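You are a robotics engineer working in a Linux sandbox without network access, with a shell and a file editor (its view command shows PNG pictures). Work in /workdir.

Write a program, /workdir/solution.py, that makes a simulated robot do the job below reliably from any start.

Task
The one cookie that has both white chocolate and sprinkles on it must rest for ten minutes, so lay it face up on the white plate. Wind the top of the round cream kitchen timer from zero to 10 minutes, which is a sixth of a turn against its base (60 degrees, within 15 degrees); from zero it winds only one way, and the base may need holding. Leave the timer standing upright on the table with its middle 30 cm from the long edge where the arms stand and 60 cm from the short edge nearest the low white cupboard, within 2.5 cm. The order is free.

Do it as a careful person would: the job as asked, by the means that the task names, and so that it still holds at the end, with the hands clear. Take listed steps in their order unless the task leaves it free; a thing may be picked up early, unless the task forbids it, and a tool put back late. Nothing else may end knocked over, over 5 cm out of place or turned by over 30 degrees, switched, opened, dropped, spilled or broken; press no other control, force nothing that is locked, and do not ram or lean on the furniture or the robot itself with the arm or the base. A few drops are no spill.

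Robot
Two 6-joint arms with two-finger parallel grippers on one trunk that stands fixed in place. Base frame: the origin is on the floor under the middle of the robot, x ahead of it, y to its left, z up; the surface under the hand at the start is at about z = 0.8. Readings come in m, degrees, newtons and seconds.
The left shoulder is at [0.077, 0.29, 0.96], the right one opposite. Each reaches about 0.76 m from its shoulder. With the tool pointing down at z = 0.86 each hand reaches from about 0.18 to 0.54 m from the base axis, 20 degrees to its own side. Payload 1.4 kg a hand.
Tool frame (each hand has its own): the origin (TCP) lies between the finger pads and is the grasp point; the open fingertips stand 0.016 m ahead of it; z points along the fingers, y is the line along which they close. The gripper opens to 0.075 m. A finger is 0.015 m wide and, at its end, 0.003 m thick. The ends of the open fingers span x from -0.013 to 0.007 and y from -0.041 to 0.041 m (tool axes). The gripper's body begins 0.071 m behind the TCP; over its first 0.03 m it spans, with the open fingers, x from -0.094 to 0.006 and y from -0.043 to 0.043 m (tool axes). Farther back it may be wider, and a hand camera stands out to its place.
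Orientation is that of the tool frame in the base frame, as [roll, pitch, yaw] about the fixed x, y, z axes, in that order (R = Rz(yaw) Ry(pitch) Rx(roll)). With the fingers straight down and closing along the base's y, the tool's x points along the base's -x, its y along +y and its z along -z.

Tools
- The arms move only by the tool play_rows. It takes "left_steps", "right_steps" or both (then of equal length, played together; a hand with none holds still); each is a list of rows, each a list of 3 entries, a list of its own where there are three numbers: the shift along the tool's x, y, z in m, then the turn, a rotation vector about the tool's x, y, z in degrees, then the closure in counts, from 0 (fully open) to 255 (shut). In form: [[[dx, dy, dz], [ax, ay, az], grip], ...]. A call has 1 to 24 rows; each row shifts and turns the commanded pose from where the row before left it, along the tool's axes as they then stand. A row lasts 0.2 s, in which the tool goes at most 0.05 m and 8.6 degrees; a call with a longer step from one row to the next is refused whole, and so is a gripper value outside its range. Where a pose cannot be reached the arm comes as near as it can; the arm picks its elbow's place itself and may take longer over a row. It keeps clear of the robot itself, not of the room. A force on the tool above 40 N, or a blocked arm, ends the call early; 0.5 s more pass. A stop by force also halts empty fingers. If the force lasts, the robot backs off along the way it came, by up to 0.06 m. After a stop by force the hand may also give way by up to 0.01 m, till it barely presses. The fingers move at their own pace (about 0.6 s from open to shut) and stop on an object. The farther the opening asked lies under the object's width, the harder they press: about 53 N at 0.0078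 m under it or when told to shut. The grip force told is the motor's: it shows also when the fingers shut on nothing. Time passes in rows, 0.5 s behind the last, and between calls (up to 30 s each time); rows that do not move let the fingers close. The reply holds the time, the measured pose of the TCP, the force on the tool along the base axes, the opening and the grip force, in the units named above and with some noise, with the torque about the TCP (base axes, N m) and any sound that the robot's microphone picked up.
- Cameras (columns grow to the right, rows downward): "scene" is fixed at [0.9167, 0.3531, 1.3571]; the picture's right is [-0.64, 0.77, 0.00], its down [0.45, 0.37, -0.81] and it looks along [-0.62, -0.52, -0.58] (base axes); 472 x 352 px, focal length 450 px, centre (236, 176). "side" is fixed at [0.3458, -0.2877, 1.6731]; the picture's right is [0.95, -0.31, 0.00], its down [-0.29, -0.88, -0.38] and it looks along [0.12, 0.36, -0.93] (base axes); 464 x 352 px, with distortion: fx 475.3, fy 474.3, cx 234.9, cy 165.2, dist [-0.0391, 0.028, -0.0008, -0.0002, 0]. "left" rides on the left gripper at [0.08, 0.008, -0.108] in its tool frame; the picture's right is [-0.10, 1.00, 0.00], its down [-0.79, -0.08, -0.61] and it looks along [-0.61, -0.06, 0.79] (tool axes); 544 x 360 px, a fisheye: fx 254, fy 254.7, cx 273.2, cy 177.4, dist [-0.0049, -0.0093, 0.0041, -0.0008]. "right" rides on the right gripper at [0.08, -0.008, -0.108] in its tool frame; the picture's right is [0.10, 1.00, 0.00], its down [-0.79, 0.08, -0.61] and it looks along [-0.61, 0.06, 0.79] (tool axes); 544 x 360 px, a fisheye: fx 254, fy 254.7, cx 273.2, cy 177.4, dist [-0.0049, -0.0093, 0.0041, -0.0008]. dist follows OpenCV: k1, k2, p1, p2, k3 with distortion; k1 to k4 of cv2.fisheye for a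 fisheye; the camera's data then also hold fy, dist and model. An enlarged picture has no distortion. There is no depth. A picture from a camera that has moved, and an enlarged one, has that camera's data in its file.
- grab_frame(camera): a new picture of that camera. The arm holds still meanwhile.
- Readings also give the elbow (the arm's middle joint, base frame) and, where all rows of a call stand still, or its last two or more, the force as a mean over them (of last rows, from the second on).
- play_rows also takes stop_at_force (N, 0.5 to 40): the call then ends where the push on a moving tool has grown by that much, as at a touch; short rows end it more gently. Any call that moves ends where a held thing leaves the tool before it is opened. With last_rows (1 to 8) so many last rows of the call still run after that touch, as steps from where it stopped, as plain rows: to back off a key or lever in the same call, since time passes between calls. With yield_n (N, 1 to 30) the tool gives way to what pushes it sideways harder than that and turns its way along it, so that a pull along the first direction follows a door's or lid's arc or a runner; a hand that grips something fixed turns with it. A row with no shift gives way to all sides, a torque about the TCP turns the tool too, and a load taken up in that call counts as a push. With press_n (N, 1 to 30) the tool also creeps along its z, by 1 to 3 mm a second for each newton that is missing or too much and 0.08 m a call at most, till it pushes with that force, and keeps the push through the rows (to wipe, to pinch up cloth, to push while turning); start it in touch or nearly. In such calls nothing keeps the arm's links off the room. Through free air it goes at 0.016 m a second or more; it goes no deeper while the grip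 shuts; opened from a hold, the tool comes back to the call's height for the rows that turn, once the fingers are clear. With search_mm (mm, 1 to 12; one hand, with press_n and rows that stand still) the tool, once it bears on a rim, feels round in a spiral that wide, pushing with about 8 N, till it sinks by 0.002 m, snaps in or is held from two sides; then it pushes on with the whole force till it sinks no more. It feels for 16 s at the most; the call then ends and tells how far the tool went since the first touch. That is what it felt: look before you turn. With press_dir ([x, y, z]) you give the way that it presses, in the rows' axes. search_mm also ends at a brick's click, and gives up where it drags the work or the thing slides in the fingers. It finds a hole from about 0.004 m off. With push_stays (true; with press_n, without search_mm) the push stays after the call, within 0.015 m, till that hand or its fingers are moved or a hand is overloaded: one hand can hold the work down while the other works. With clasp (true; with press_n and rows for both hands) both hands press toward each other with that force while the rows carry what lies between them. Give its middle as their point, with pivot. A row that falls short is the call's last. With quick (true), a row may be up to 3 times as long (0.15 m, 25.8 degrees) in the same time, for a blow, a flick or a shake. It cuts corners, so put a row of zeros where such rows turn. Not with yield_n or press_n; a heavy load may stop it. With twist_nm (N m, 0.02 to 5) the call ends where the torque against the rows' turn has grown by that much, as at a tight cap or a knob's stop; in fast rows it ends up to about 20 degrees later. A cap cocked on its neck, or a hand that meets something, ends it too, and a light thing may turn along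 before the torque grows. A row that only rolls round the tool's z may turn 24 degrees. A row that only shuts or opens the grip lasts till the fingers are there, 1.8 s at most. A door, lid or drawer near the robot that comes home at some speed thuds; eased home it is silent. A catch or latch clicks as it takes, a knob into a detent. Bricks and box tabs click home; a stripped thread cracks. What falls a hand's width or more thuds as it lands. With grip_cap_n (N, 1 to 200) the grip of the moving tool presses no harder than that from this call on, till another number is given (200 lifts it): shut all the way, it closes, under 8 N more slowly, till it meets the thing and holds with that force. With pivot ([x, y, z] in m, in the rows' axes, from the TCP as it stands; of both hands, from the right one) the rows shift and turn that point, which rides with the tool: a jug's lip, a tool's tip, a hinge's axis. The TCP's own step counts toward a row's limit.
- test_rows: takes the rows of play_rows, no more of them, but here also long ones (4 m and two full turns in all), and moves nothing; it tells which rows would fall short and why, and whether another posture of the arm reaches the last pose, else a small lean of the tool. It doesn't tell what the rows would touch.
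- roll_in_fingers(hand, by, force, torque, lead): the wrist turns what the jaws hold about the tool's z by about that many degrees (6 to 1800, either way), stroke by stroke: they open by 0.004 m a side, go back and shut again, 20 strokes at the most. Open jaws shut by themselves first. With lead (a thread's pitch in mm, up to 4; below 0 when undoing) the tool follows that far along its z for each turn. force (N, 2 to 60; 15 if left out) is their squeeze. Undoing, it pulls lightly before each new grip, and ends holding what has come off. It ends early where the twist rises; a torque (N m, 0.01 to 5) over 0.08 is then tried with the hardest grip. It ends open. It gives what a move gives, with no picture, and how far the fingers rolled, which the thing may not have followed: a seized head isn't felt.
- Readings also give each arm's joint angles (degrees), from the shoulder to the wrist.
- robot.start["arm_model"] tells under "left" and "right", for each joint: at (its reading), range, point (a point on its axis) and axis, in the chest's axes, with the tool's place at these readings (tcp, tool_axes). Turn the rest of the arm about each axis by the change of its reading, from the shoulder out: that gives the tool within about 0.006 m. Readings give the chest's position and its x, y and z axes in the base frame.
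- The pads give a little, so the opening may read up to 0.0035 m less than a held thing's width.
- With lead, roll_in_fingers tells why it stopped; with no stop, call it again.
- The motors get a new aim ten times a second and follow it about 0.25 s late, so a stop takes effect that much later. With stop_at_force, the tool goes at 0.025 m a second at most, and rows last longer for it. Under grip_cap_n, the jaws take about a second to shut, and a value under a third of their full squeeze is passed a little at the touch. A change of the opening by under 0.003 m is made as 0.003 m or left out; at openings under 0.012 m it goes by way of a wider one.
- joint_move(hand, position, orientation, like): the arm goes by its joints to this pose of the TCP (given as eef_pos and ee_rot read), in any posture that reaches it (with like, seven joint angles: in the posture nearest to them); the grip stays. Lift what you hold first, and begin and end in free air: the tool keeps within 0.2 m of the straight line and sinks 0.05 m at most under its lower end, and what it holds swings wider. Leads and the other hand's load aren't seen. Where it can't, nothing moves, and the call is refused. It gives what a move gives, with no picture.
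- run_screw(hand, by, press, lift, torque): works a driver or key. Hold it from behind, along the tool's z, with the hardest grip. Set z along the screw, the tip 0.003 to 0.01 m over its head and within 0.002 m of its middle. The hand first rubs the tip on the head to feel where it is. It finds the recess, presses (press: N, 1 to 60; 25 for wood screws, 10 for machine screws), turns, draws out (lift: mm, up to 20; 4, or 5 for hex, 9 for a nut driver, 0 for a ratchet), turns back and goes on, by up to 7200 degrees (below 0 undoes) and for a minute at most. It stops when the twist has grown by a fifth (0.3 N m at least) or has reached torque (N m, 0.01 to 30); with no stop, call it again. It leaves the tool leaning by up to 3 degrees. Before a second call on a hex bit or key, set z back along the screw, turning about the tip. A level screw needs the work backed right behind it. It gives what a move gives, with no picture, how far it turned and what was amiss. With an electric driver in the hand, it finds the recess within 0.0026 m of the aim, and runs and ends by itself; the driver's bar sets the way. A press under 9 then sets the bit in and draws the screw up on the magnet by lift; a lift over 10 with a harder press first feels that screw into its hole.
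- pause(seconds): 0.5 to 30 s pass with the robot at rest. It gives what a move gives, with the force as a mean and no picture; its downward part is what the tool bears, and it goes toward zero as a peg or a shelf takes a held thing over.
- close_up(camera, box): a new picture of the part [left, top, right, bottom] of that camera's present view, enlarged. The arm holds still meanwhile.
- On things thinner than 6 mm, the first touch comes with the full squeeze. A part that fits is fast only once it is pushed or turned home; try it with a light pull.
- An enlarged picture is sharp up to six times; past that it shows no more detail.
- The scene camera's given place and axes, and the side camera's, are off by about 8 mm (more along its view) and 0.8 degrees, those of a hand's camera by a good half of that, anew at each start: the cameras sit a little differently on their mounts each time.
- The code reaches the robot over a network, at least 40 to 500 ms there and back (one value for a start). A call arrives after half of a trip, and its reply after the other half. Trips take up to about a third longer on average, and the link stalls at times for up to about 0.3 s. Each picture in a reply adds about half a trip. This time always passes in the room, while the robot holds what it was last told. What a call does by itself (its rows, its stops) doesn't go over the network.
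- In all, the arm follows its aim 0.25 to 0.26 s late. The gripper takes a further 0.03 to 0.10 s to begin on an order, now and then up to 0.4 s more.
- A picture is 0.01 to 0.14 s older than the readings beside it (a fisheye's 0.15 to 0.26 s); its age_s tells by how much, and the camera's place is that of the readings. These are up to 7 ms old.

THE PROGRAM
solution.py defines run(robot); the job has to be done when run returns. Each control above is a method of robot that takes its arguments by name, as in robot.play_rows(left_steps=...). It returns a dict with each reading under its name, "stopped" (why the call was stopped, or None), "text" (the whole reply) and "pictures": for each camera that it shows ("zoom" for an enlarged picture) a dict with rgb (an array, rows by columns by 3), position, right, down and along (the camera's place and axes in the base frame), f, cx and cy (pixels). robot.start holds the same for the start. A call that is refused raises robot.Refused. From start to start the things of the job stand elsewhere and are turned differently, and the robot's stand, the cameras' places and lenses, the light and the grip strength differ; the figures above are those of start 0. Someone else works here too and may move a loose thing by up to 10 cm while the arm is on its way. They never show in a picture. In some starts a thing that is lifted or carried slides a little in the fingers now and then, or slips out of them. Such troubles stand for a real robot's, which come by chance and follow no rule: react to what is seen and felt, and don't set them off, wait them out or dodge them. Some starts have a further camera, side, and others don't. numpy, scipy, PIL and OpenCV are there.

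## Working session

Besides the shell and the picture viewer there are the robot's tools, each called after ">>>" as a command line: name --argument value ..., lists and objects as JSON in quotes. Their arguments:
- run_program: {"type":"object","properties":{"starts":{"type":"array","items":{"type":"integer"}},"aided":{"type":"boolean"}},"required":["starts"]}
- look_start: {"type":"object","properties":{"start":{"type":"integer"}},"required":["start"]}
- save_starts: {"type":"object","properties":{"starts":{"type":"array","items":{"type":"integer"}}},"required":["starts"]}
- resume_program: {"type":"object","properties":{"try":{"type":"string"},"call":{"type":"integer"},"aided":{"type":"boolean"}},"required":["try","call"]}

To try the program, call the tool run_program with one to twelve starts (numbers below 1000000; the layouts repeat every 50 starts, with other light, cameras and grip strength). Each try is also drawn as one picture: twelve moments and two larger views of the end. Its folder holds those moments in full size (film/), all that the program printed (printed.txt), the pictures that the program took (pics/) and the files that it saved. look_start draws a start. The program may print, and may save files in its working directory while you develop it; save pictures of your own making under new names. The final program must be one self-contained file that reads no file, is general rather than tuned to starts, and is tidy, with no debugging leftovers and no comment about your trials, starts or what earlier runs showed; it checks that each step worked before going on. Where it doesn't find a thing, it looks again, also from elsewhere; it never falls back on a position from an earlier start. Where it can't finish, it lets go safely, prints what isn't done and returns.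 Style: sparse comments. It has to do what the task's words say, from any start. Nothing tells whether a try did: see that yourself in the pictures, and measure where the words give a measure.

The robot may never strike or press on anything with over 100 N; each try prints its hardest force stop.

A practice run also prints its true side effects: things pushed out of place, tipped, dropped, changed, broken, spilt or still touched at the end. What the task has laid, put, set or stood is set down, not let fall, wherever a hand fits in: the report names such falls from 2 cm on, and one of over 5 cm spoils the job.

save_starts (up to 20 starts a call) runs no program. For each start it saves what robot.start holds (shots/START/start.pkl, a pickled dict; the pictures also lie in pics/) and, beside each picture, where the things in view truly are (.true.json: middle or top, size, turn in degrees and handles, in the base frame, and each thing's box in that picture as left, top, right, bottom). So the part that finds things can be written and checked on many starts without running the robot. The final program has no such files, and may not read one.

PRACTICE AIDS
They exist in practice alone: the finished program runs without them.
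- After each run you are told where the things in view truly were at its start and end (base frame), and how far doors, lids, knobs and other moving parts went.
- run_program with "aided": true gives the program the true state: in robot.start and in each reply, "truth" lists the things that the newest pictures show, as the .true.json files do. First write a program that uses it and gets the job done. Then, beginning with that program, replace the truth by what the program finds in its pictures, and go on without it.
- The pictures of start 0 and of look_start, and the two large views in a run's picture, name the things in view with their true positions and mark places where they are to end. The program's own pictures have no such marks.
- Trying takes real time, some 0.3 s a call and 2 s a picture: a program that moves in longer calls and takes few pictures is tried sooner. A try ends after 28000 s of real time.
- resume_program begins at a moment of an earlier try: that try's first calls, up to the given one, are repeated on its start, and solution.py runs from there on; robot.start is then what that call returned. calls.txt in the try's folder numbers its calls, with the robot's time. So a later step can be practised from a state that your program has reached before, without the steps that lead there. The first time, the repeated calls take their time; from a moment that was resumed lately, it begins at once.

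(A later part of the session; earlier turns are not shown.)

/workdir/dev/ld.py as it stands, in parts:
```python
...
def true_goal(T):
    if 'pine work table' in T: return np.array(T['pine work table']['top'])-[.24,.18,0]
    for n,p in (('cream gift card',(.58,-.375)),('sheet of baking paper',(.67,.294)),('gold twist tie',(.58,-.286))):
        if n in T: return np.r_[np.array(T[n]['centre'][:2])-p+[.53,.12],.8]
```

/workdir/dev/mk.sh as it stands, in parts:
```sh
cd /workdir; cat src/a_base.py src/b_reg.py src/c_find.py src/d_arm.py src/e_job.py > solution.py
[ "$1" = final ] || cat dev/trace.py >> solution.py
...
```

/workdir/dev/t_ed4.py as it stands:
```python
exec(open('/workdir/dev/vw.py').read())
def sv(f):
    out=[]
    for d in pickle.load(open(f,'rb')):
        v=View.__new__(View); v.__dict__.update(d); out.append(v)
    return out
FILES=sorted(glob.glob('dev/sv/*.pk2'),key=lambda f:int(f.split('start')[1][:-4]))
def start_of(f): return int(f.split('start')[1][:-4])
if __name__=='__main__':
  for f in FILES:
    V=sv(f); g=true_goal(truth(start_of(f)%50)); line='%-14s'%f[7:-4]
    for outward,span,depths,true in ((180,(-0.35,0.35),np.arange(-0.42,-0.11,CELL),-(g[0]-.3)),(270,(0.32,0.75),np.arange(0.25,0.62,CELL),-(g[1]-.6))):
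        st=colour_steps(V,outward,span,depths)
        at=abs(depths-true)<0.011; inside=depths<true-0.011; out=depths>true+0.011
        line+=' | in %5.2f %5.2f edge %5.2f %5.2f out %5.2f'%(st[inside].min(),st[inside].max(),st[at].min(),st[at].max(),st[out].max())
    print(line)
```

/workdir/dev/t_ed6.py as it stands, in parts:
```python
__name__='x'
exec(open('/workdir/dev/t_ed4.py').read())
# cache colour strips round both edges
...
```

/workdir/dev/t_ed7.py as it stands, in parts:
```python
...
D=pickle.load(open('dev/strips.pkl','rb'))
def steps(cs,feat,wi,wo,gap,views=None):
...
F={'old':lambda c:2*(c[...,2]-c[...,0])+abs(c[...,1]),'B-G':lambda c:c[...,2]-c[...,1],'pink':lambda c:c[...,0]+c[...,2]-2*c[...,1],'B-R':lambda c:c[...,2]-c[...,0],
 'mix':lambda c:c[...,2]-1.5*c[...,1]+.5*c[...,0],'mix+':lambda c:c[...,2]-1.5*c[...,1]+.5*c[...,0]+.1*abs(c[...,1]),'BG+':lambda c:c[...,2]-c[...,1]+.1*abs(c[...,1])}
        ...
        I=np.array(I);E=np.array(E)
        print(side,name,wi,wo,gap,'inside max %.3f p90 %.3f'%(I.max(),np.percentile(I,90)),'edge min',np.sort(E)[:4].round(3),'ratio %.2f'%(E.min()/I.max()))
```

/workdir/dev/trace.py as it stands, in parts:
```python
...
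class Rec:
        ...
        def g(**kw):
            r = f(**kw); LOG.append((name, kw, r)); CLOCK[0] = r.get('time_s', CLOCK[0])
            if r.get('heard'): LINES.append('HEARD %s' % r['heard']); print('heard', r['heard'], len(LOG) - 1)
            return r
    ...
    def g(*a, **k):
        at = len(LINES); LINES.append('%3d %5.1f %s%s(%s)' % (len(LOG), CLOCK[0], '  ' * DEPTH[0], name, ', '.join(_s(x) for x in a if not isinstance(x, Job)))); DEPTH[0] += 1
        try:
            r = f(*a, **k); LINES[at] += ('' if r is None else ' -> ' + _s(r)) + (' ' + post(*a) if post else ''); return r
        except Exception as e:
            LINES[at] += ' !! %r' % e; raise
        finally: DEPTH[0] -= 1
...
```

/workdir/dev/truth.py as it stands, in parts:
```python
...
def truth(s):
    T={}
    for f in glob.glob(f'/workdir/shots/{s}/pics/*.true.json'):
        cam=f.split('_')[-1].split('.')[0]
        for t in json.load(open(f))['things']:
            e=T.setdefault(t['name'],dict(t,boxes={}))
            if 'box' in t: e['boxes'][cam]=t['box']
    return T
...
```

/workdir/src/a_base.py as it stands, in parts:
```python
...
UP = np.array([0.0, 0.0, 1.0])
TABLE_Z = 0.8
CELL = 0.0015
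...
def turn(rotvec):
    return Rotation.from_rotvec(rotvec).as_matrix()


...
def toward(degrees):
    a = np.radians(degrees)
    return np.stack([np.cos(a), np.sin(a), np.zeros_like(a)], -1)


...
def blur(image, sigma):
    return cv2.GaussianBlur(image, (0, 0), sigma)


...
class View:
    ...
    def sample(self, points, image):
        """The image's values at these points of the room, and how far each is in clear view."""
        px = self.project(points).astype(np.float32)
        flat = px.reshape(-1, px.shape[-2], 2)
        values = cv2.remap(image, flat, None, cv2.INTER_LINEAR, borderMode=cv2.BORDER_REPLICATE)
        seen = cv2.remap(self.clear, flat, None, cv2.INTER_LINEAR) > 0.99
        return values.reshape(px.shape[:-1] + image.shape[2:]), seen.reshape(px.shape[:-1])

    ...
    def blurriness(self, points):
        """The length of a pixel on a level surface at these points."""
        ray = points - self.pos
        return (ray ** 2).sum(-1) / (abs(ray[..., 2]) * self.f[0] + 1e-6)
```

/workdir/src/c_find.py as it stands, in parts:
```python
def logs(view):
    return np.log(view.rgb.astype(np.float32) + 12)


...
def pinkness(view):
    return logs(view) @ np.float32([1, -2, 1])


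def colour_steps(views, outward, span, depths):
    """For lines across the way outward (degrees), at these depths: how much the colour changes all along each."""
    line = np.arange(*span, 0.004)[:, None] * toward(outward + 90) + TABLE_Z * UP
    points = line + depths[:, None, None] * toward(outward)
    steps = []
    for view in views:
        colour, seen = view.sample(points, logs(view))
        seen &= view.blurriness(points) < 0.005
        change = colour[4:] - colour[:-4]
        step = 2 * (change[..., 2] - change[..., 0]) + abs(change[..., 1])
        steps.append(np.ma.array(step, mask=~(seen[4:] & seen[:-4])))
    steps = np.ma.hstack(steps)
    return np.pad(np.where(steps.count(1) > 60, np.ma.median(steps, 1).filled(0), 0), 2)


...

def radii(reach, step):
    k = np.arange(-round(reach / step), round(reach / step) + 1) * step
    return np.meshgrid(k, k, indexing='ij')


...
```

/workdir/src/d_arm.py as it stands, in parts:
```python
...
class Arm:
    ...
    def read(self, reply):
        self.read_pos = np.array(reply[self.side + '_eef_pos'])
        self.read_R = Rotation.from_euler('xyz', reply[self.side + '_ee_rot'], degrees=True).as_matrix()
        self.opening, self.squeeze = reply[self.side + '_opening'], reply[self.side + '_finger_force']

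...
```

```bash
cd /workdir && cat > dev/t_ed8.py <<'E'
__name__='x'
exec(open('dev/t_ed7.py').read())
def maha(cs,depths,inner,blk=8,gap=2,w=1,views=None,q=50):
    S=[]
    for k,(c,seen) in enumerate(cs):
        if views and k not in views: continue
        c=cv2.blur(c,(blk,w)); seen=cv2.erode(seen.astype(np.uint8),np.ones((w,blk),np.uint8))>0
        ch=c[2*gap:]-c[:-2*gap]; ok=seen[2*gap:]&seen[:-2*gap]
        x=ch[ok&(depths[gap:-gap]<inner)[:,None]]
        if len(x)<300: continue
        for _ in range(3):
            C=np.linalg.inv(x.T@x/len(x)); m=np.sqrt(((x@C)*x).sum(-1)); x=x[m<np.percentile(m,90)]
        C=np.linalg.inv(x.T@x/len(x))
        S.append(np.ma.array(np.sqrt(((ch@C)*ch).sum(-1)),mask=~ok))
    S=np.ma.hstack(S)
    return np.pad(np.where(S.count(1)>60,np.ma.median(S,1).filled(0),0),gap)
def report(name,fn,side=180):
    R=[]
    for run,d in D.items():
        depths,true,cs=d[side]; st=fn(cs,depths)
        out=(depths>true+0.009)&(depths<-0.178)
        R.append((st[depths<true-0.012].max(),st[abs(depths-true)<0.009].max(),st[out].max(initial=0)))
    R=np.array(R); r=R[:,1]/R[:,0]; o=R[:,1]/(R[:,2]+1e-6)
    print('%-22s'%name,'in max %.3f'%R[:,0].max(),'edge min',np.sort(R[:,1])[:3].round(3),'glob %.2f'%(R[:,1].min()/R[:,0].max()),'per run',np.sort(r)[:4].round(2),[list(D)[k][9:] for k in np.argsort(r)[:3]],'vs out',np.sort(o)[:3].round(2))
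if 1:
    for name in ('old','pink','mix+'):
        for wi,wo,gap in ((1,1,2),(12,5,2)): report(f'{name} {wi} {wo}',lambda cs,dp:steps(cs,F[name],wi,wo,gap))
    for blk in (4,10,20):
        for gap,w in ((1,1),(2,1),(3,3)):
            report(f'maha {blk} {gap} {w}',lambda cs,dp:maha(cs,dp,-0.30,blk,gap,w))
            report(f' hands only',lambda cs,dp:maha(cs,dp,-0.30,blk,gap,w,range(6)))
E
time python dev/t_ed8.py
```

```text
old 1 1                in max 0.162 edge min [0.131 0.142 0.168] glob 0.81 per run [1.29 2.11 2.34 2.71] ['60', '54', '57'] vs out [1.78 1.91 1.97]
old 12 5               in max 0.268 edge min [0.207 0.227 0.248] glob 0.77 per run [1.5  2.13 2.15 2.18] ['54', '9', '14'] vs out [1.04 1.2  1.24]
pink 1 1               in max 0.024 edge min [0.032 0.032 0.033] glob 1.35 per run [2.43 2.88 2.9  3.  ] ['60', '54', '64'] vs out [3.31 3.4  3.52]
pink 12 5              in max 0.051 edge min [0.027 0.039 0.046] glob 0.53 per run [1.38 1.61 2.   2.15] ['57', '60', '54'] vs out [1.1  1.17 1.18]
mix+ 1 1               in max 0.038 edge min [0.039 0.041 0.047] glob 1.03 per run [2.28 2.46 2.89 2.97] ['60', '54', '16'] vs out [2.83 2.93 2.95]
mix+ 12 5              in max 0.068 edge min [0.043 0.059 0.066] glob 0.64 per run [1.67 1.74 2.22 2.27] ['54', '57', '4'] vs out [1.14 1.17 1.24]
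maha 4 1 1             in max 8.950 edge min [ 9.727  9.784 10.166] glob 1.09 per run [3.16 3.17 3.4  3.67] ['64', '17', '56'] vs out [1.26 1.35 1.75]
 hands only            in max 11.901 edge min [ 8.558 14.757 15.646] glob 0.72 per run [2.41 4.54 4.79 4.88] ['64', '17', '31'] vs out [0.96 1.26 1.26]
maha 4 2 1             in max 11.684 edge min [10.52  10.872 10.91 ] glob 0.90 per run [3.13 3.14 3.19 3.26] ['17', '31', '11'] vs out [1.02 1.16 1.16]
 hands only            in max 16.918 edge min [13.852 14.181 14.864] glob 0.82 per run [3.2  3.33 3.37 3.42] ['64', '31', '31'] vs out [0.93 1.07 1.21]
maha 4 3 3             in max 15.187 edge min [ 9.871  9.921 10.934] glob 0.65 per run [2.29 2.35 2.86 2.87] ['36', '36', '52'] vs out [0.78 0.86 1.02]
 hands only            in max 20.174 edge min [10.72  11.102 11.128] glob 0.53 per run [2.08 2.56 2.59 2.99] ['64', '52', '17'] vs out [0.61 0.75 0.77]
maha 10 1 1            in max 9.274 edge min [11.337 11.419 11.755] glob 1.22 per run [3.36 3.48 3.59 3.73] ['17', '56', '64'] vs out [1.22 1.29 1.58]
 hands only            in max 13.549 edge min [11.    16.819 17.586] glob 0.81 per run [2.81 4.12 4.75 4.79] ['64', '17', '11'] vs out [0.88 1.09 1.25]
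maha 10 2 1            in max 11.811 edge min [11.436 11.885 12.556] glob 0.97 per run [3.   3.15 3.2  3.24] ['17', '31', '31'] vs out [0.99 1.07 1.08]
 hands only            in max 18.691 edge min [15.587 16.045 16.483] glob 0.83 per run [3.33 3.4  3.5  3.52] ['31', '17', '31'] vs out [0.97 1.06 1.1 ]
maha 10 3 3            in max 16.142 edge min [11.524 11.554 12.313] glob 0.71 per run [2.26 2.29 2.71 2.79] ['36', '36', '52'] vs out [0.69 0.79 1.04]
 hands only            in max 20.764 edge min [11.766 11.968 12.555] glob 0.57 per run [2.22 2.49 2.64 2.9 ] ['64', '52', '17'] vs out [0.6  0.74 0.78]
maha 20 1 1            in max 10.206 edge min [13.06  13.129 13.256] glob 1.28 per run [3.42 3.53 3.91 3.99] ['56', '17', '64'] vs out [1.1  1.26 1.33]
 hands only            in max 14.551 edge min [14.444 18.815 19.347] glob 0.99 per run [3.46 4.29 4.35 4.45] ['64', '11', '17'] vs out [0.85 1.19 1.26]
maha 20 2 1            in max 12.385 edge min [14.046 14.291 14.458] glob 1.13 per run [2.96 3.1  3.18 3.28] ['17', '30', '31'] vs out [0.97 1.08 1.14]
 hands only            in max 18.950 edge min [16.18  17.203 17.262] glob 0.85 per run [3.21 3.28 3.29 3.42] ['11', '31', '31'] vs out [0.92 0.95 0.99]
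maha 20 3 3            in max 18.843 edge min [13.158 13.427 13.603] glob 0.70 per run [2.21 2.44 2.67 2.72] ['36', '36', '59'] vs out [0.65 0.83 0.96]
 hands only            in max 20.290 edge min [13.329 13.597 14.096] glob 0.66 per run [2.21 2.41 2.52 2.7 ] ['11', '64', '52'] vs out [0.59 0.73 0.75]
real	1m11.211s
user	1m4.134s
sys	0m6.131s
```

```bash
cd /workdir && cat > dev/t_ed9.py <<'E'
__name__='x'
exec(open('dev/t_ed7.py').read())
F['pk2']=lambda c:c[...,2]-1.8*c[...,1]+.8*c[...,0]
F['pk3']=lambda c:c[...,2]-2.3*c[...,1]+1.3*c[...,0]
F['pk+']=lambda c:c[...,2]-2*c[...,1]+c[...,0]+.05*abs(c[...,1])
for side in (180,270):
  for name in ('old','pink','pk2','pk3','pk+','mix'):
   for views in (None,range(6)):
    R=[]
    for run,d in D.items():
        depths,true,cs=d[side]; st=steps(cs,F[name],1,1,2,views)
        at=abs(depths-true)<0.011
        R.append((st[depths<true-0.011].max(),st[at].max(),st[depths>true+0.011].max(),(depths[at][st[at].argmax()]-true)*1000))
    R=np.array(R); m=R[:,:3].max(1)+1e-9
    print(side,'%-5s'%name,'hands' if views else 'all  ','in/max',np.sort(R[:,0]/m)[-3:].round(2),'edge/max',np.sort(R[:,1]/m)[:3].round(2),'abs in %.3f edge %.3f out %.3f'%(R[:,0].max(),R[:,1].min(),R[:,2].max()),'pos %.1f sd %.1f'%(R[:,3].mean(),R[:,3].std()))
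E
time python dev/t_ed9.py
```

```text
180 old   all   in/max [0.19 0.2  0.24] edge/max [0.15 0.17 0.22] abs in 0.162 edge 0.142 out 1.008 pos 0.9 sd 4.4
180 old   hands in/max [0.21 0.28 0.37] edge/max [0.22 0.24 0.25] abs in 0.185 edge 0.191 out 1.008 pos 1.2 sd 4.2
180 pink  all   in/max [0.3  0.32 0.35] edge/max [0.44 0.58 0.63] abs in 0.024 edge 0.032 out 0.087 pos 0.5 sd 3.2
180 pink  hands in/max [0.29 0.32 0.44] edge/max [0.44 0.63 0.66] abs in 0.026 edge 0.032 out 0.087 pos 0.6 sd 3.0
180 pk2   all   in/max [0.27 0.32 0.33] edge/max [0.39 0.58 0.66] abs in 0.027 edge 0.033 out 0.092 pos 0.7 sd 3.3
180 pk2   hands in/max [0.28 0.33 0.43] edge/max [0.39 0.74 0.76] abs in 0.030 edge 0.033 out 0.092 pos 0.9 sd 3.2
180 pk3   all   in/max [0.33 0.35 0.36] edge/max [0.37 0.41 0.56] abs in 0.019 edge 0.028 out 0.097 pos 0.4 sd 3.1
180 pk3   hands in/max [0.34 0.34 0.39] edge/max [0.23 0.24 0.54] abs in 0.020 edge 0.022 out 0.097 pos 0.5 sd 3.0
180 pk+   all   in/max [0.27 0.3  0.3 ] edge/max [0.37 0.4  0.48] abs in 0.026 edge 0.036 out 0.115 pos 0.4 sd 3.2
180 pk+   hands in/max [0.27 0.32 0.39] edge/max [0.37 0.53 0.53] abs in 0.028 edge 0.036 out 0.115 pos 0.6 sd 3.0
180 mix   all   in/max [0.3  0.3  0.34] edge/max [0.37 0.5  0.54] abs in 0.033 edge 0.034 out 0.103 pos 0.7 sd 3.3
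180 mix   hands in/max [0.3  0.32 0.46] edge/max [0.37 0.64 0.69] abs in 0.036 edge 0.038 out 0.103 pos 1.0 sd 3.1
270 old   all   in/max [0.17 0.3  0.33] edge/max [1. 1. 1.] abs in 0.115 edge 0.284 out 0.239 pos 0.6 sd 2.0
270 old   hands in/max [0.18 0.3  0.31] edge/max [1. 1. 1.] abs in 0.109 edge 0.348 out 0.183 pos 0.8 sd 2.0
270 pink  all   in/max [0.34 0.39 0.53] edge/max [1. 1. 1.] abs in 0.018 edge 0.034 out 0.022 pos 2.7 sd 2.5
270 pink  hands in/max [0.34 0.44 0.45] edge/max [1. 1. 1.] abs in 0.018 edge 0.036 out 0.022 pos 2.5 sd 2.6
270 pk2   all   in/max [0.28 0.32 0.46] edge/max [1. 1. 1.] abs in 0.017 edge 0.038 out 0.021 pos 2.9 sd 2.5
270 pk2   hands in/max [0.27 0.37 0.38] edge/max [1. 1. 1.] abs in 0.018 edge 0.035 out 0.023 pos 2.7 sd 2.6
270 pk3   all   in/max [0.49 0.51 0.61] edge/max [1. 1. 1.] abs in 0.018 edge 0.026 out 0.022 pos 2.6 sd 2.5
270 pk3   hands in/max [0.45 0.46 0.58] edge/max [1. 1. 1.] abs in 0.018 edge 0.026 out 0.023 pos 2.3 sd 2.5
270 pk+   all   in/max [0.28 0.36 0.43] edge/max [1. 1. 1.] abs in 0.019 edge 0.038 out 0.024 pos 1.9 sd 2.4
270 pk+   hands in/max [0.27 0.34 0.42] edge/max [1. 1. 1.] abs in 0.020 edge 0.043 out 0.025 pos 1.6 sd 2.3
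270 mix   all   in/max [0.25 0.26 0.39] edge/max [1. 1. 1.] abs in 0.018 edge 0.045 out 0.030 pos 3.1 sd 2.4
270 mix   hands in/max [0.28 0.28 0.31] edge/max [1. 1. 1.] abs in 0.019 edge 0.040 out 0.030 pos 3.0 sd 2.3
real	0m45.660s
user	0m37.882s
sys	0m6.680s
```

```bash
cd /workdir && cat > dev/t_ed10.py <<'E'
__name__='x'
exec(open('dev/t_ed7.py').read())
for run,d in D.items():
    depths,true,cs=d[180]; pk=steps(cs,F['pink'],1,1,2); dg=steps(cs,lambda c:c[...,1],1,1,2)
    at=abs(depths-true)<0.009; st=(depths>-0.174)
    k=np.flatnonzero(st)[dg[st].argmin()]; e=np.flatnonzero(at)[pk[at].argmax()]
    print(run,'true %.0f'%(-true*1000),'edge %.1f pink %.3f dG %5.2f'%(-depths[e]*1000,pk[e],dg[e]),'| stand %.1f dG %5.2f pink %.3f'%(-depths[k]*1000,dg[k],pk[k-2:k+3].max()),'| in %.3f'%pk[depths<true-.011].max(),'beyond %.3f'%pk[k+4:].max(initial=0))
E
time python dev/t_ed10.py
```

```text
042_start3 true 180 edge 180.0 pink 0.071 dG  0.07 | stand 166.5 dG -0.49 pink 0.039 | in 0.013 beyond 0.011
042_start4 true 230 edge 234.0 pink 0.064 dG -0.07 | stand 169.5 dG -0.71 pink 0.032 | in 0.017 beyond 0.031
042_start5 true 280 edge 283.5 pink 0.047 dG  0.06 | stand 168.0 dG -1.01 pink 0.044 | in 0.009 beyond 0.034
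042_start6 true 230 edge 229.5 pink 0.058 dG  0.19 | stand 163.5 dG -1.07 pink 0.012 | in 0.010 beyond 0.019
042_start7 true 230 edge 226.5 pink 0.054 dG  0.04 | stand 163.5 dG -0.68 pink 0.032 | in 0.013 beyond 0.021
042_start8 true 180 edge 178.5 pink 0.090 dG  0.15 | stand 165.0 dG -0.78 pink 0.009 | in 0.022 beyond 0.023
043_start9 true 280 edge 283.5 pink 0.067 dG -0.04 | stand 168.0 dG -0.91 pink 0.053 | in 0.011 beyond 0.022
043_start10 true 180 edge 180.0 pink 0.090 dG  0.72 | stand 162.0 dG -1.27 pink 0.022 | in 0.019 beyond 0.017
043_start11 true 180 edge 177.0 pink 0.098 dG  0.23 | stand 160.5 dG -0.87 pink 0.006 | in 0.015 beyond 0.013
043_start12 true 280 edge 276.0 pink 0.094 dG  0.04 | stand 162.0 dG -1.07 pink 0.044 | in 0.012 beyond 0.034
043_start13 true 230 edge 228.0 pink 0.089 dG -0.15 | stand 165.0 dG -0.51 pink 0.046 | in 0.012 beyond 0.012
044_start14 true 280 edge 283.5 pink 0.044 dG -0.13 | stand 171.0 dG -0.75 pink 0.011 | in 0.011 beyond 0.030
048_start14 true 280 edge 283.5 pink 0.044 dG -0.12 | stand 171.0 dG -0.75 pink 0.013 | in 0.013 beyond 0.030
043_start14 true 280 edge 285.0 pink 0.041 dG -0.25 | stand 171.0 dG -0.75 pink 0.014 | in 0.011 beyond 0.023
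045_start14 true 280 edge 283.5 pink 0.047 dG -0.13 | stand 171.0 dG -0.75 pink 0.013 | in 0.012 beyond 0.030
043_start15 true 280 edge 280.5 pink 0.069 dG -0.13 | stand 166.5 dG -0.63 pink 0.045 | in 0.011 beyond 0.019
043_start16 true 230 edge 225.0 pink 0.046 dG -0.06 | stand 162.0 dG -0.68 pink 0.026 | in 0.015 beyond 0.032
043_start17 true 180 edge 183.0 pink 0.081 dG  0.33 | stand 166.5 dG -0.91 pink 0.021 | in 0.011 beyond 0.014
043_start18 true 230 edge 226.5 pink 0.077 dG  0.10 | stand 162.0 dG -0.86 pink 0.017 | in 0.011 beyond 0.018
044_start18 true 230 edge 226.5 pink 0.077 dG  0.10 | stand 162.0 dG -0.87 pink 0.017 | in 0.012 beyond 0.018
043_start19 true 180 edge 184.5 pink 0.109 dG  0.38 | stand 166.5 dG -1.04 pink 0.012 | in 0.021 beyond 0.019
043_start20 true 180 edge 183.0 pink 0.084 dG  0.61 | stand 165.0 dG -1.32 pink 0.014 | in 0.024 beyond 0.019
045_start22 true 280 edge 273.0 pink 0.082 dG  0.02 | stand 157.5 dG -0.94 pink 0.032 | in 0.014 beyond 0.019
045_start27 true 280 edge 280.5 pink 0.056 dG  0.02 | stand 166.5 dG -0.84 pink 0.029 | in 0.014 beyond 0.014
047_start27 true 280 edge 280.5 pink 0.055 dG  0.01 | stand 166.5 dG -0.84 pink 0.029 | in 0.014 beyond 0.016
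046_start27 true 280 edge 280.5 pink 0.056 dG  0.02 | stand 166.5 dG -0.85 pink 0.029 | in 0.015 beyond 0.013
045_start28 true 230 edge 231.0 pink 0.057 dG  0.05 | stand 166.5 dG -0.91 pink 0.009 | in 0.012 beyond 0.020
046_start28 true 230 edge 231.0 pink 0.060 dG  0.05 | stand 165.0 dG -0.91 pink 0.020 | in 0.013 beyond 0.014
046_start29 true 230 edge 226.5 pink 0.072 dG  0.18 | stand 160.5 dG -1.14 pink 0.017 | in 0.012 beyond 0.035
047_start29 true 230 edge 226.5 pink 0.071 dG  0.17 | stand 160.5 dG -1.09 pink 0.020 | in 0.012 beyond 0.028
048_start29 true 230 edge 226.5 pink 0.074 dG  0.18 | stand 160.5 dG -1.17 pink 0.023 | in 0.012 beyond 0.033
046_start30 true 180 edge 177.0 pink 0.095 dG  0.26 | stand 162.0 dG -1.03 pink 0.014 | in 0.018 beyond 0.024
048_start30 true 180 edge 177.0 pink 0.092 dG  0.26 | stand 162.0 dG -1.04 pink 0.014 | in 0.016 beyond 0.021
046_start31 true 180 edge 183.0 pink 0.071 dG  0.04 | stand 168.0 dG -0.72 pink 0.027 | in 0.014 beyond 0.025
048_start31 true 180 edge 181.5 pink 0.075 dG  0.10 | stand 168.0 dG -0.71 pink 0.035 | in 0.014 beyond 0.026
046_start32 true 230 edge 226.5 pink 0.073 dG -0.03 | stand 163.5 dG -0.54 pink 0.041 | in 0.007 beyond 0.017
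048_start32 true 230 edge 226.5 pink 0.073 dG -0.03 | stand 163.5 dG -0.56 pink 0.038 | in 0.008 beyond 0.022
047_start33 true 230 edge 232.5 pink 0.051 dG  0.06 | stand 166.5 dG -1.04 pink 0.057 | in 0.011 beyond 0.035
048_start33 true 230 edge 232.5 pink 0.050 dG  0.05 | stand 166.5 dG -1.03 pink 0.060 | in 0.012 beyond 0.038
048_start34 true 230 edge 231.0 pink 0.069 dG -0.05 | stand 168.0 dG -0.57 pink 0.015 | in 0.008 beyond 0.014
047_start34 true 230 edge 231.0 pink 0.070 dG -0.06 | stand 168.0 dG -0.58 pink 0.017 | in 0.008 beyond 0.013
048_start35 true 180 edge 175.5 pink 0.071 dG  0.76 | stand 159.0 dG -1.40 pink 0.082 | in 0.018 beyond 0.026
047_start35 true 180 edge 175.5 pink 0.071 dG  0.73 | stand 159.0 dG -1.37 pink 0.087 | in 0.019 beyond 0.024
048_start36 true 180 edge 178.5 pink 0.093 dG  0.16 | stand 163.5 dG -1.04 pink 0.004 | in 0.019 beyond 0.011
047_start36 true 180 edge 177.0 pink 0.094 dG  0.27 | stand 163.5 dG -1.04 pink 0.001 | in 0.018 beyond 0.017
048_start37 true 230 edge 228.0 pink 0.105 dG  0.30 | stand 162.0 dG -1.35 pink 0.016 | in 0.015 beyond 0.052
048_start38 true 280 edge 282.0 pink 0.058 dG -0.00 | stand 166.5 dG -1.06 pink 0.011 | in 0.011 beyond 0.026
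048_start39 true 280 edge 276.0 pink 0.067 dG  0.04 | stand 162.0 dG -1.09 pink 0.041 | in 0.014 beyond 0.045
049_start50 true 230 edge 228.0 pink 0.063 dG  0.02 | stand 165.0 dG -0.82 pink 0.033 | in 0.016 beyond 0.017
049_start51 true 230 edge 226.5 pink 0.073 dG  0.10 | stand 162.0 dG -0.98 pink 0.021 | in 0.012 beyond 0.022
049_start52 true 180 edge 181.5 pink 0.073 dG  0.05 | stand 166.5 dG -0.79 pink 0.031 | in 0.015 beyond 0.019
049_start53 true 180 edge 181.5 pink 0.074 dG -0.09 | stand 168.0 dG -0.47 pink 0.033 | in 0.016 beyond 0.014
049_start54 true 230 edge 232.5 pink 0.032 dG  0.02 | stand 169.5 dG -0.80 pink 0.029 | in 0.011 beyond 0.036
049_start55 true 280 edge 283.5 pink 0.094 dG  0.21 | stand 166.5 dG -1.18 pink 0.074 | in 0.010 beyond 0.017
049_start56 true 230 edge 225.0 pink 0.039 dG  0.07 | stand 160.5 dG -0.94 pink 0.056 | in 0.012 beyond 0.044
049_start57 true 230 edge 226.5 pink 0.033 dG  0.01 | stand 163.5 dG -0.68 pink 0.057 | in 0.011 beyond 0.019
049_start58 true 180 edge 181.5 pink 0.105 dG  0.82 | stand 165.0 dG -1.27 pink -0.007 | in 0.023 beyond 0.032
049_start59 true 280 edge 286.5 pink 0.088 dG  0.11 | stand 169.5 dG -1.32 pink 0.020 | in 0.012 beyond 0.023
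049_start60 true 180 edge 177.0 pink 0.032 dG  0.03 | stand 163.5 dG -0.49 pink 0.071 | in 0.013 beyond 0.008
049_start64 true 280 edge 274.5 pink 0.048 dG  0.05 | stand 156.0 dG -0.42 pink 0.038 | in 0.016 beyond 0.006
real	0m7.349s
user	0m5.556s
sys	0m1.469s
```

```bash
cd /workdir && python - <<'E'
s=open('src/c_find.py').read()
a=s.index('def colour_steps'); b=s.index('def radii')
new='''def edge_steps(views, outward, span, depths):
    """For lines across the way outward (degrees), at these depths: how plainly the table's colour ends at each."""
    line = np.arange(*span, 0.004)[:, None] * toward(outward + 90) + TABLE_Z * UP
    points = line + depths[:, None, None] * toward(outward)
    steps, shades = [], []
    for view in views:
        colour, seen = view.sample(points, np.dstack([pinkness(view), logs(view)[..., 1]]))
        seen &= view.blurriness(points) < 0.005
        hue, shade = np.moveaxis(colour[4:] - colour[:-4], -1, 0)
        steps.append(np.ma.array(hue + 0.08 * abs(shade), mask=~(seen[4:] & seen[:-4])))
        shades.append(np.ma.array(shade, mask=steps[-1].mask))
    steps, shades = (np.pad(np.where(v.count(1) > 60, np.ma.median(v, 1).filled(0), 0), 2)
                     for v in map(np.ma.hstack, (steps, shades)))
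    if outward < 225:  # just behind the long edge lies the robot's own dark stand
        steps[max(shades.argmin() - 5, 0):] = 0
    return steps


def table_corner(views):
    """Where the long edge at the arms meets the short edge to their right, and the table's turn."""
    sides = (180, (-0.35, 0.35), np.arange(-0.42, -0.11, CELL)), (270, (0.32, 0.75), np.arange(0.25, 0.62, CELL))
    trials = {slant: [edge_steps(views, outward + slant, *rest) for outward, *rest in sides]
              for slant in np.arange(-3, 3.1, 0.5)}
    slant = max(trials, key=lambda slant: sum(steps.max() for steps in trials[slant]))
    corner = TABLE_Z * UP
    for (outward, _, depths), steps in zip(sides, trials[slant]):
        best = steps.argmax()
        if steps[best] < 1.5 * steps[abs(depths - depths[best]) > 0.012].max() + 0.003:
            return None
        corner = corner + toward(outward + slant) * depths[best]
    return corner, slant


'''
open('src/c_find.py','w').write(s[:a]+new+s[b:])
E
cat > dev/t_ed11.py <<'E'
__name__='x'
exec(open('/workdir/dev/t_ed4.py').read())
R=[]
for f in FILES[int(sys.argv[1])::int(sys.argv[2])]:
    V=sv(f); g=true_goal(truth(start_of(f)%50)); got=table_corner(V)
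    if not got: print(f,'NONE'); continue
    c,sl=got; e=(c+0.3*toward(sl)+0.6*toward(sl+90)-np.r_[g[:2],.8])[:2]*1000
    m=[]
    for outward,span,depths in (180, (-0.35, 0.35), np.arange(-0.42, -0.11, CELL)), (270, (0.32, 0.75), np.arange(0.25, 0.62, CELL)):
        st=edge_steps(V,outward+sl,span,depths); b=st.argmax(); m+=[st[b],st[b]/st[abs(depths-depths[b])>.012].max()]
    R.append([*e,sl,*m]); print(f[7:-4],np.round(R[-1],3).tolist())
R=np.array(R); print(R.mean(0).round(2),R.std(0).round(2),R.min(0).round(3),R.max(0).round(2))
E
(python dev/t_ed11.py 0 2 > /tmp/a.txt & python dev/t_ed11.py 1 2 > /tmp/b.txt; wait); cat /tmp/a.txt /tmp/b.txt
```

```text
042_start3 [-0.0, -4.5, 0.0, 0.077, 5.056, 0.099, 6.593]
042_start5 [3.5, -0.0, 0.0, 0.06, 5.527, 0.062, 7.738]
042_start7 [-3.5, -0.5, 0.0, 0.06, 4.121, 0.06, 11.07]
043_start9 [3.5, -1.5, 0.0, 0.075, 6.094, 0.079, 6.581]
043_start11 [-1.522, -2.669, -0.5, 0.126, 7.181, 0.062, 4.147]
dev/sv/043_start13.pk2 NONE
048_start14 [7.347, -4.718, -1.0, 0.073, 4.839, 0.062, 2.905]
045_start14 [3.919, -2.587, -0.5, 0.073, 4.704, 0.06, 3.408]
043_start16 [-5.0, -4.0, 0.0, 0.052, 3.062, 0.079, 13.742]
043_start18 [-4.532, 0.59, 0.5, 0.093, 7.833, 0.088, 6.877]
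043_start19 [4.5, 0.5, 0.0, 0.14, 6.144, 0.054, 2.602]
045_start22 [-7.0, -4.5, 0.0, 0.09, 5.618, 0.066, 4.232]
047_start27 [0.5, -2.5, 0.0, 0.062, 2.638, 0.054, 6.962]
045_start28 [-2.004, 4.614, 0.5, 0.079, 4.695, 0.07, 5.636]
046_start29 [-3.5, -3.5, 0.0, 0.093, 7.0, 0.066, 5.505]
048_start29 [-3.5, -2.0, 0.0, 0.091, 6.448, 0.065, 5.292]
048_start30 [-1.09, -3.171, -0.5, 0.13, 5.397, 0.077, 5.948]
048_start31 [1.5, -1.5, 0.0, 0.084, 5.187, 0.083, 7.141]
048_start32 [-2.0, -4.5, 0.0, 0.085, 8.372, 0.081, 3.475]
048_start33 [1.0, -2.0, 0.0, 0.059, 4.246, 0.055, 3.897]
047_start34 [2.562, -2.846, 0.5, 0.082, 4.91, 0.093, 8.552]
047_start35 [-4.5, 0.5, 0.0, 0.128, 5.735, 0.131, 7.877]
047_start36 [-1.522, -2.669, -0.5, 0.141, 5.401, 0.06, 2.749]
048_start38 [2.0, -3.0, 0.0, 0.069, 5.434, 0.062, 5.018]
049_start50 [-2.0, -1.0, 0.0, 0.069, 3.889, 0.058, 4.287]
049_start52 [1.5, -1.0, 0.0, 0.081, 4.698, 0.08, 4.383]
049_start54 [1.049, -1.359, 0.5, 0.041, 2.889, 0.059, 5.697]
049_start56 [-5.0, -1.5, 0.0, 0.048, 3.484, 0.055, 2.553]
049_start58 [0.037, -0.304, 0.5, 0.168, 7.543, 0.066, 4.58]
049_start60 [-3.0, -4.5, 0.0, 0.038, 2.455, 0.04, 2.642]
[-0.58 -1.94 -0.02  0.09  5.19  0.07  5.59] [3.35 2.02 0.33 0.03 1.5  0.02 2.53] [-7.    -4.718 -1.     0.038  2.455  0.04   2.553] [ 7.35  4.61  0.5   0.17  8.37  0.13 13.74]
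042_start4 [4.0, -1.5, 0.0, 0.073, 5.055, 0.074, 3.287]
042_start6 [-0.5, 3.0, 0.0, 0.078, 6.843, 0.098, 6.207]
042_start8 [-2.936, -3.331, 0.5, 0.115, 5.885, 0.089, 9.312]
043_start10 [-0.0, -0.0, 0.0, 0.143, 6.699, 0.103, 5.538]
043_start12 [-4.0, -4.0, 0.0, 0.102, 5.366, 0.059, 5.231]
044_start14 [7.373, -3.218, -1.0, 0.072, 4.692, 0.059, 3.446]
043_start14 [7.347, -4.718, -1.0, 0.072, 4.461, 0.061, 2.882]
043_start15 [0.5, -1.5, 0.0, 0.082, 5.492, 0.08, 10.317]
043_start17 [3.449, 1.29, -0.5, 0.11, 5.377, 0.065, 5.43]
044_start18 [-4.532, 0.59, 0.5, 0.093, 7.808, 0.088, 6.866]
043_start20 [1.537, -0.291, 0.5, 0.152, 8.006, 0.119, 11.339]
045_start27 [0.5, -2.5, 0.0, 0.063, 2.669, 0.054, 5.91]
046_start27 [0.5, -2.5, 0.0, 0.062, 2.605, 0.055, 5.634]
046_start28 [-1.991, 3.114, 0.5, 0.082, 4.65, 0.07, 5.741]
047_start29 [-3.5, -2.0, 0.0, 0.093, 6.89, 0.067, 5.964]
046_start30 [-1.09, -3.171, -0.5, 0.127, 5.275, 0.077, 7.712]
046_start31 [1.5, -3.0, 0.0, 0.08, 5.018, 0.082, 6.342]
046_start32 [-2.0, -4.5, 0.0, 0.089, 7.453, 0.084, 3.375]
047_start33 [2.5, -2.0, 0.0, 0.059, 4.605, 0.056, 3.221]
048_start34 [2.562, -2.846, 0.5, 0.083, 5.687, 0.096, 9.014]
048_start35 [-4.5, -1.0, 0.0, 0.129, 6.045, 0.13, 8.262]
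048_start36 [-1.522, -2.669, -0.5, 0.137, 5.262, 0.062, 2.859]
048_start37 [-2.0, 1.5, 0.0, 0.135, 7.688, 0.075, 4.411]
048_start39 [-4.0, -1.5, 0.0, 0.073, 2.875, 0.057, 2.965]
049_start51 [-4.532, 0.59, 0.5, 0.082, 7.339, 0.07, 8.895]
049_start53 [0.051, -1.804, 0.5, 0.088, 5.723, 0.077, 7.456]
049_start55 [3.5, -0.0, 0.0, 0.113, 8.906, 0.085, 3.409]
049_start57 [-3.5, -2.0, 0.0, 0.037, 2.556, 0.061, 4.574]
049_start59 [5.0, 1.5, 0.0, 0.106, 8.121, 0.057, 6.372]
049_start64 [-5.5, 2.5, 0.0, 0.058, 3.143, 0.074, 7.268]
[-0.19 -1.2   0.    0.09  5.61  0.08  5.97] [3.48 2.15 0.39 0.03 1.72 0.02 2.3 ] [-5.5   -4.718 -1.     0.037  2.556  0.054  2.859] [ 7.37  3.11  0.5   0.15  8.91  0.13 11.34]
```

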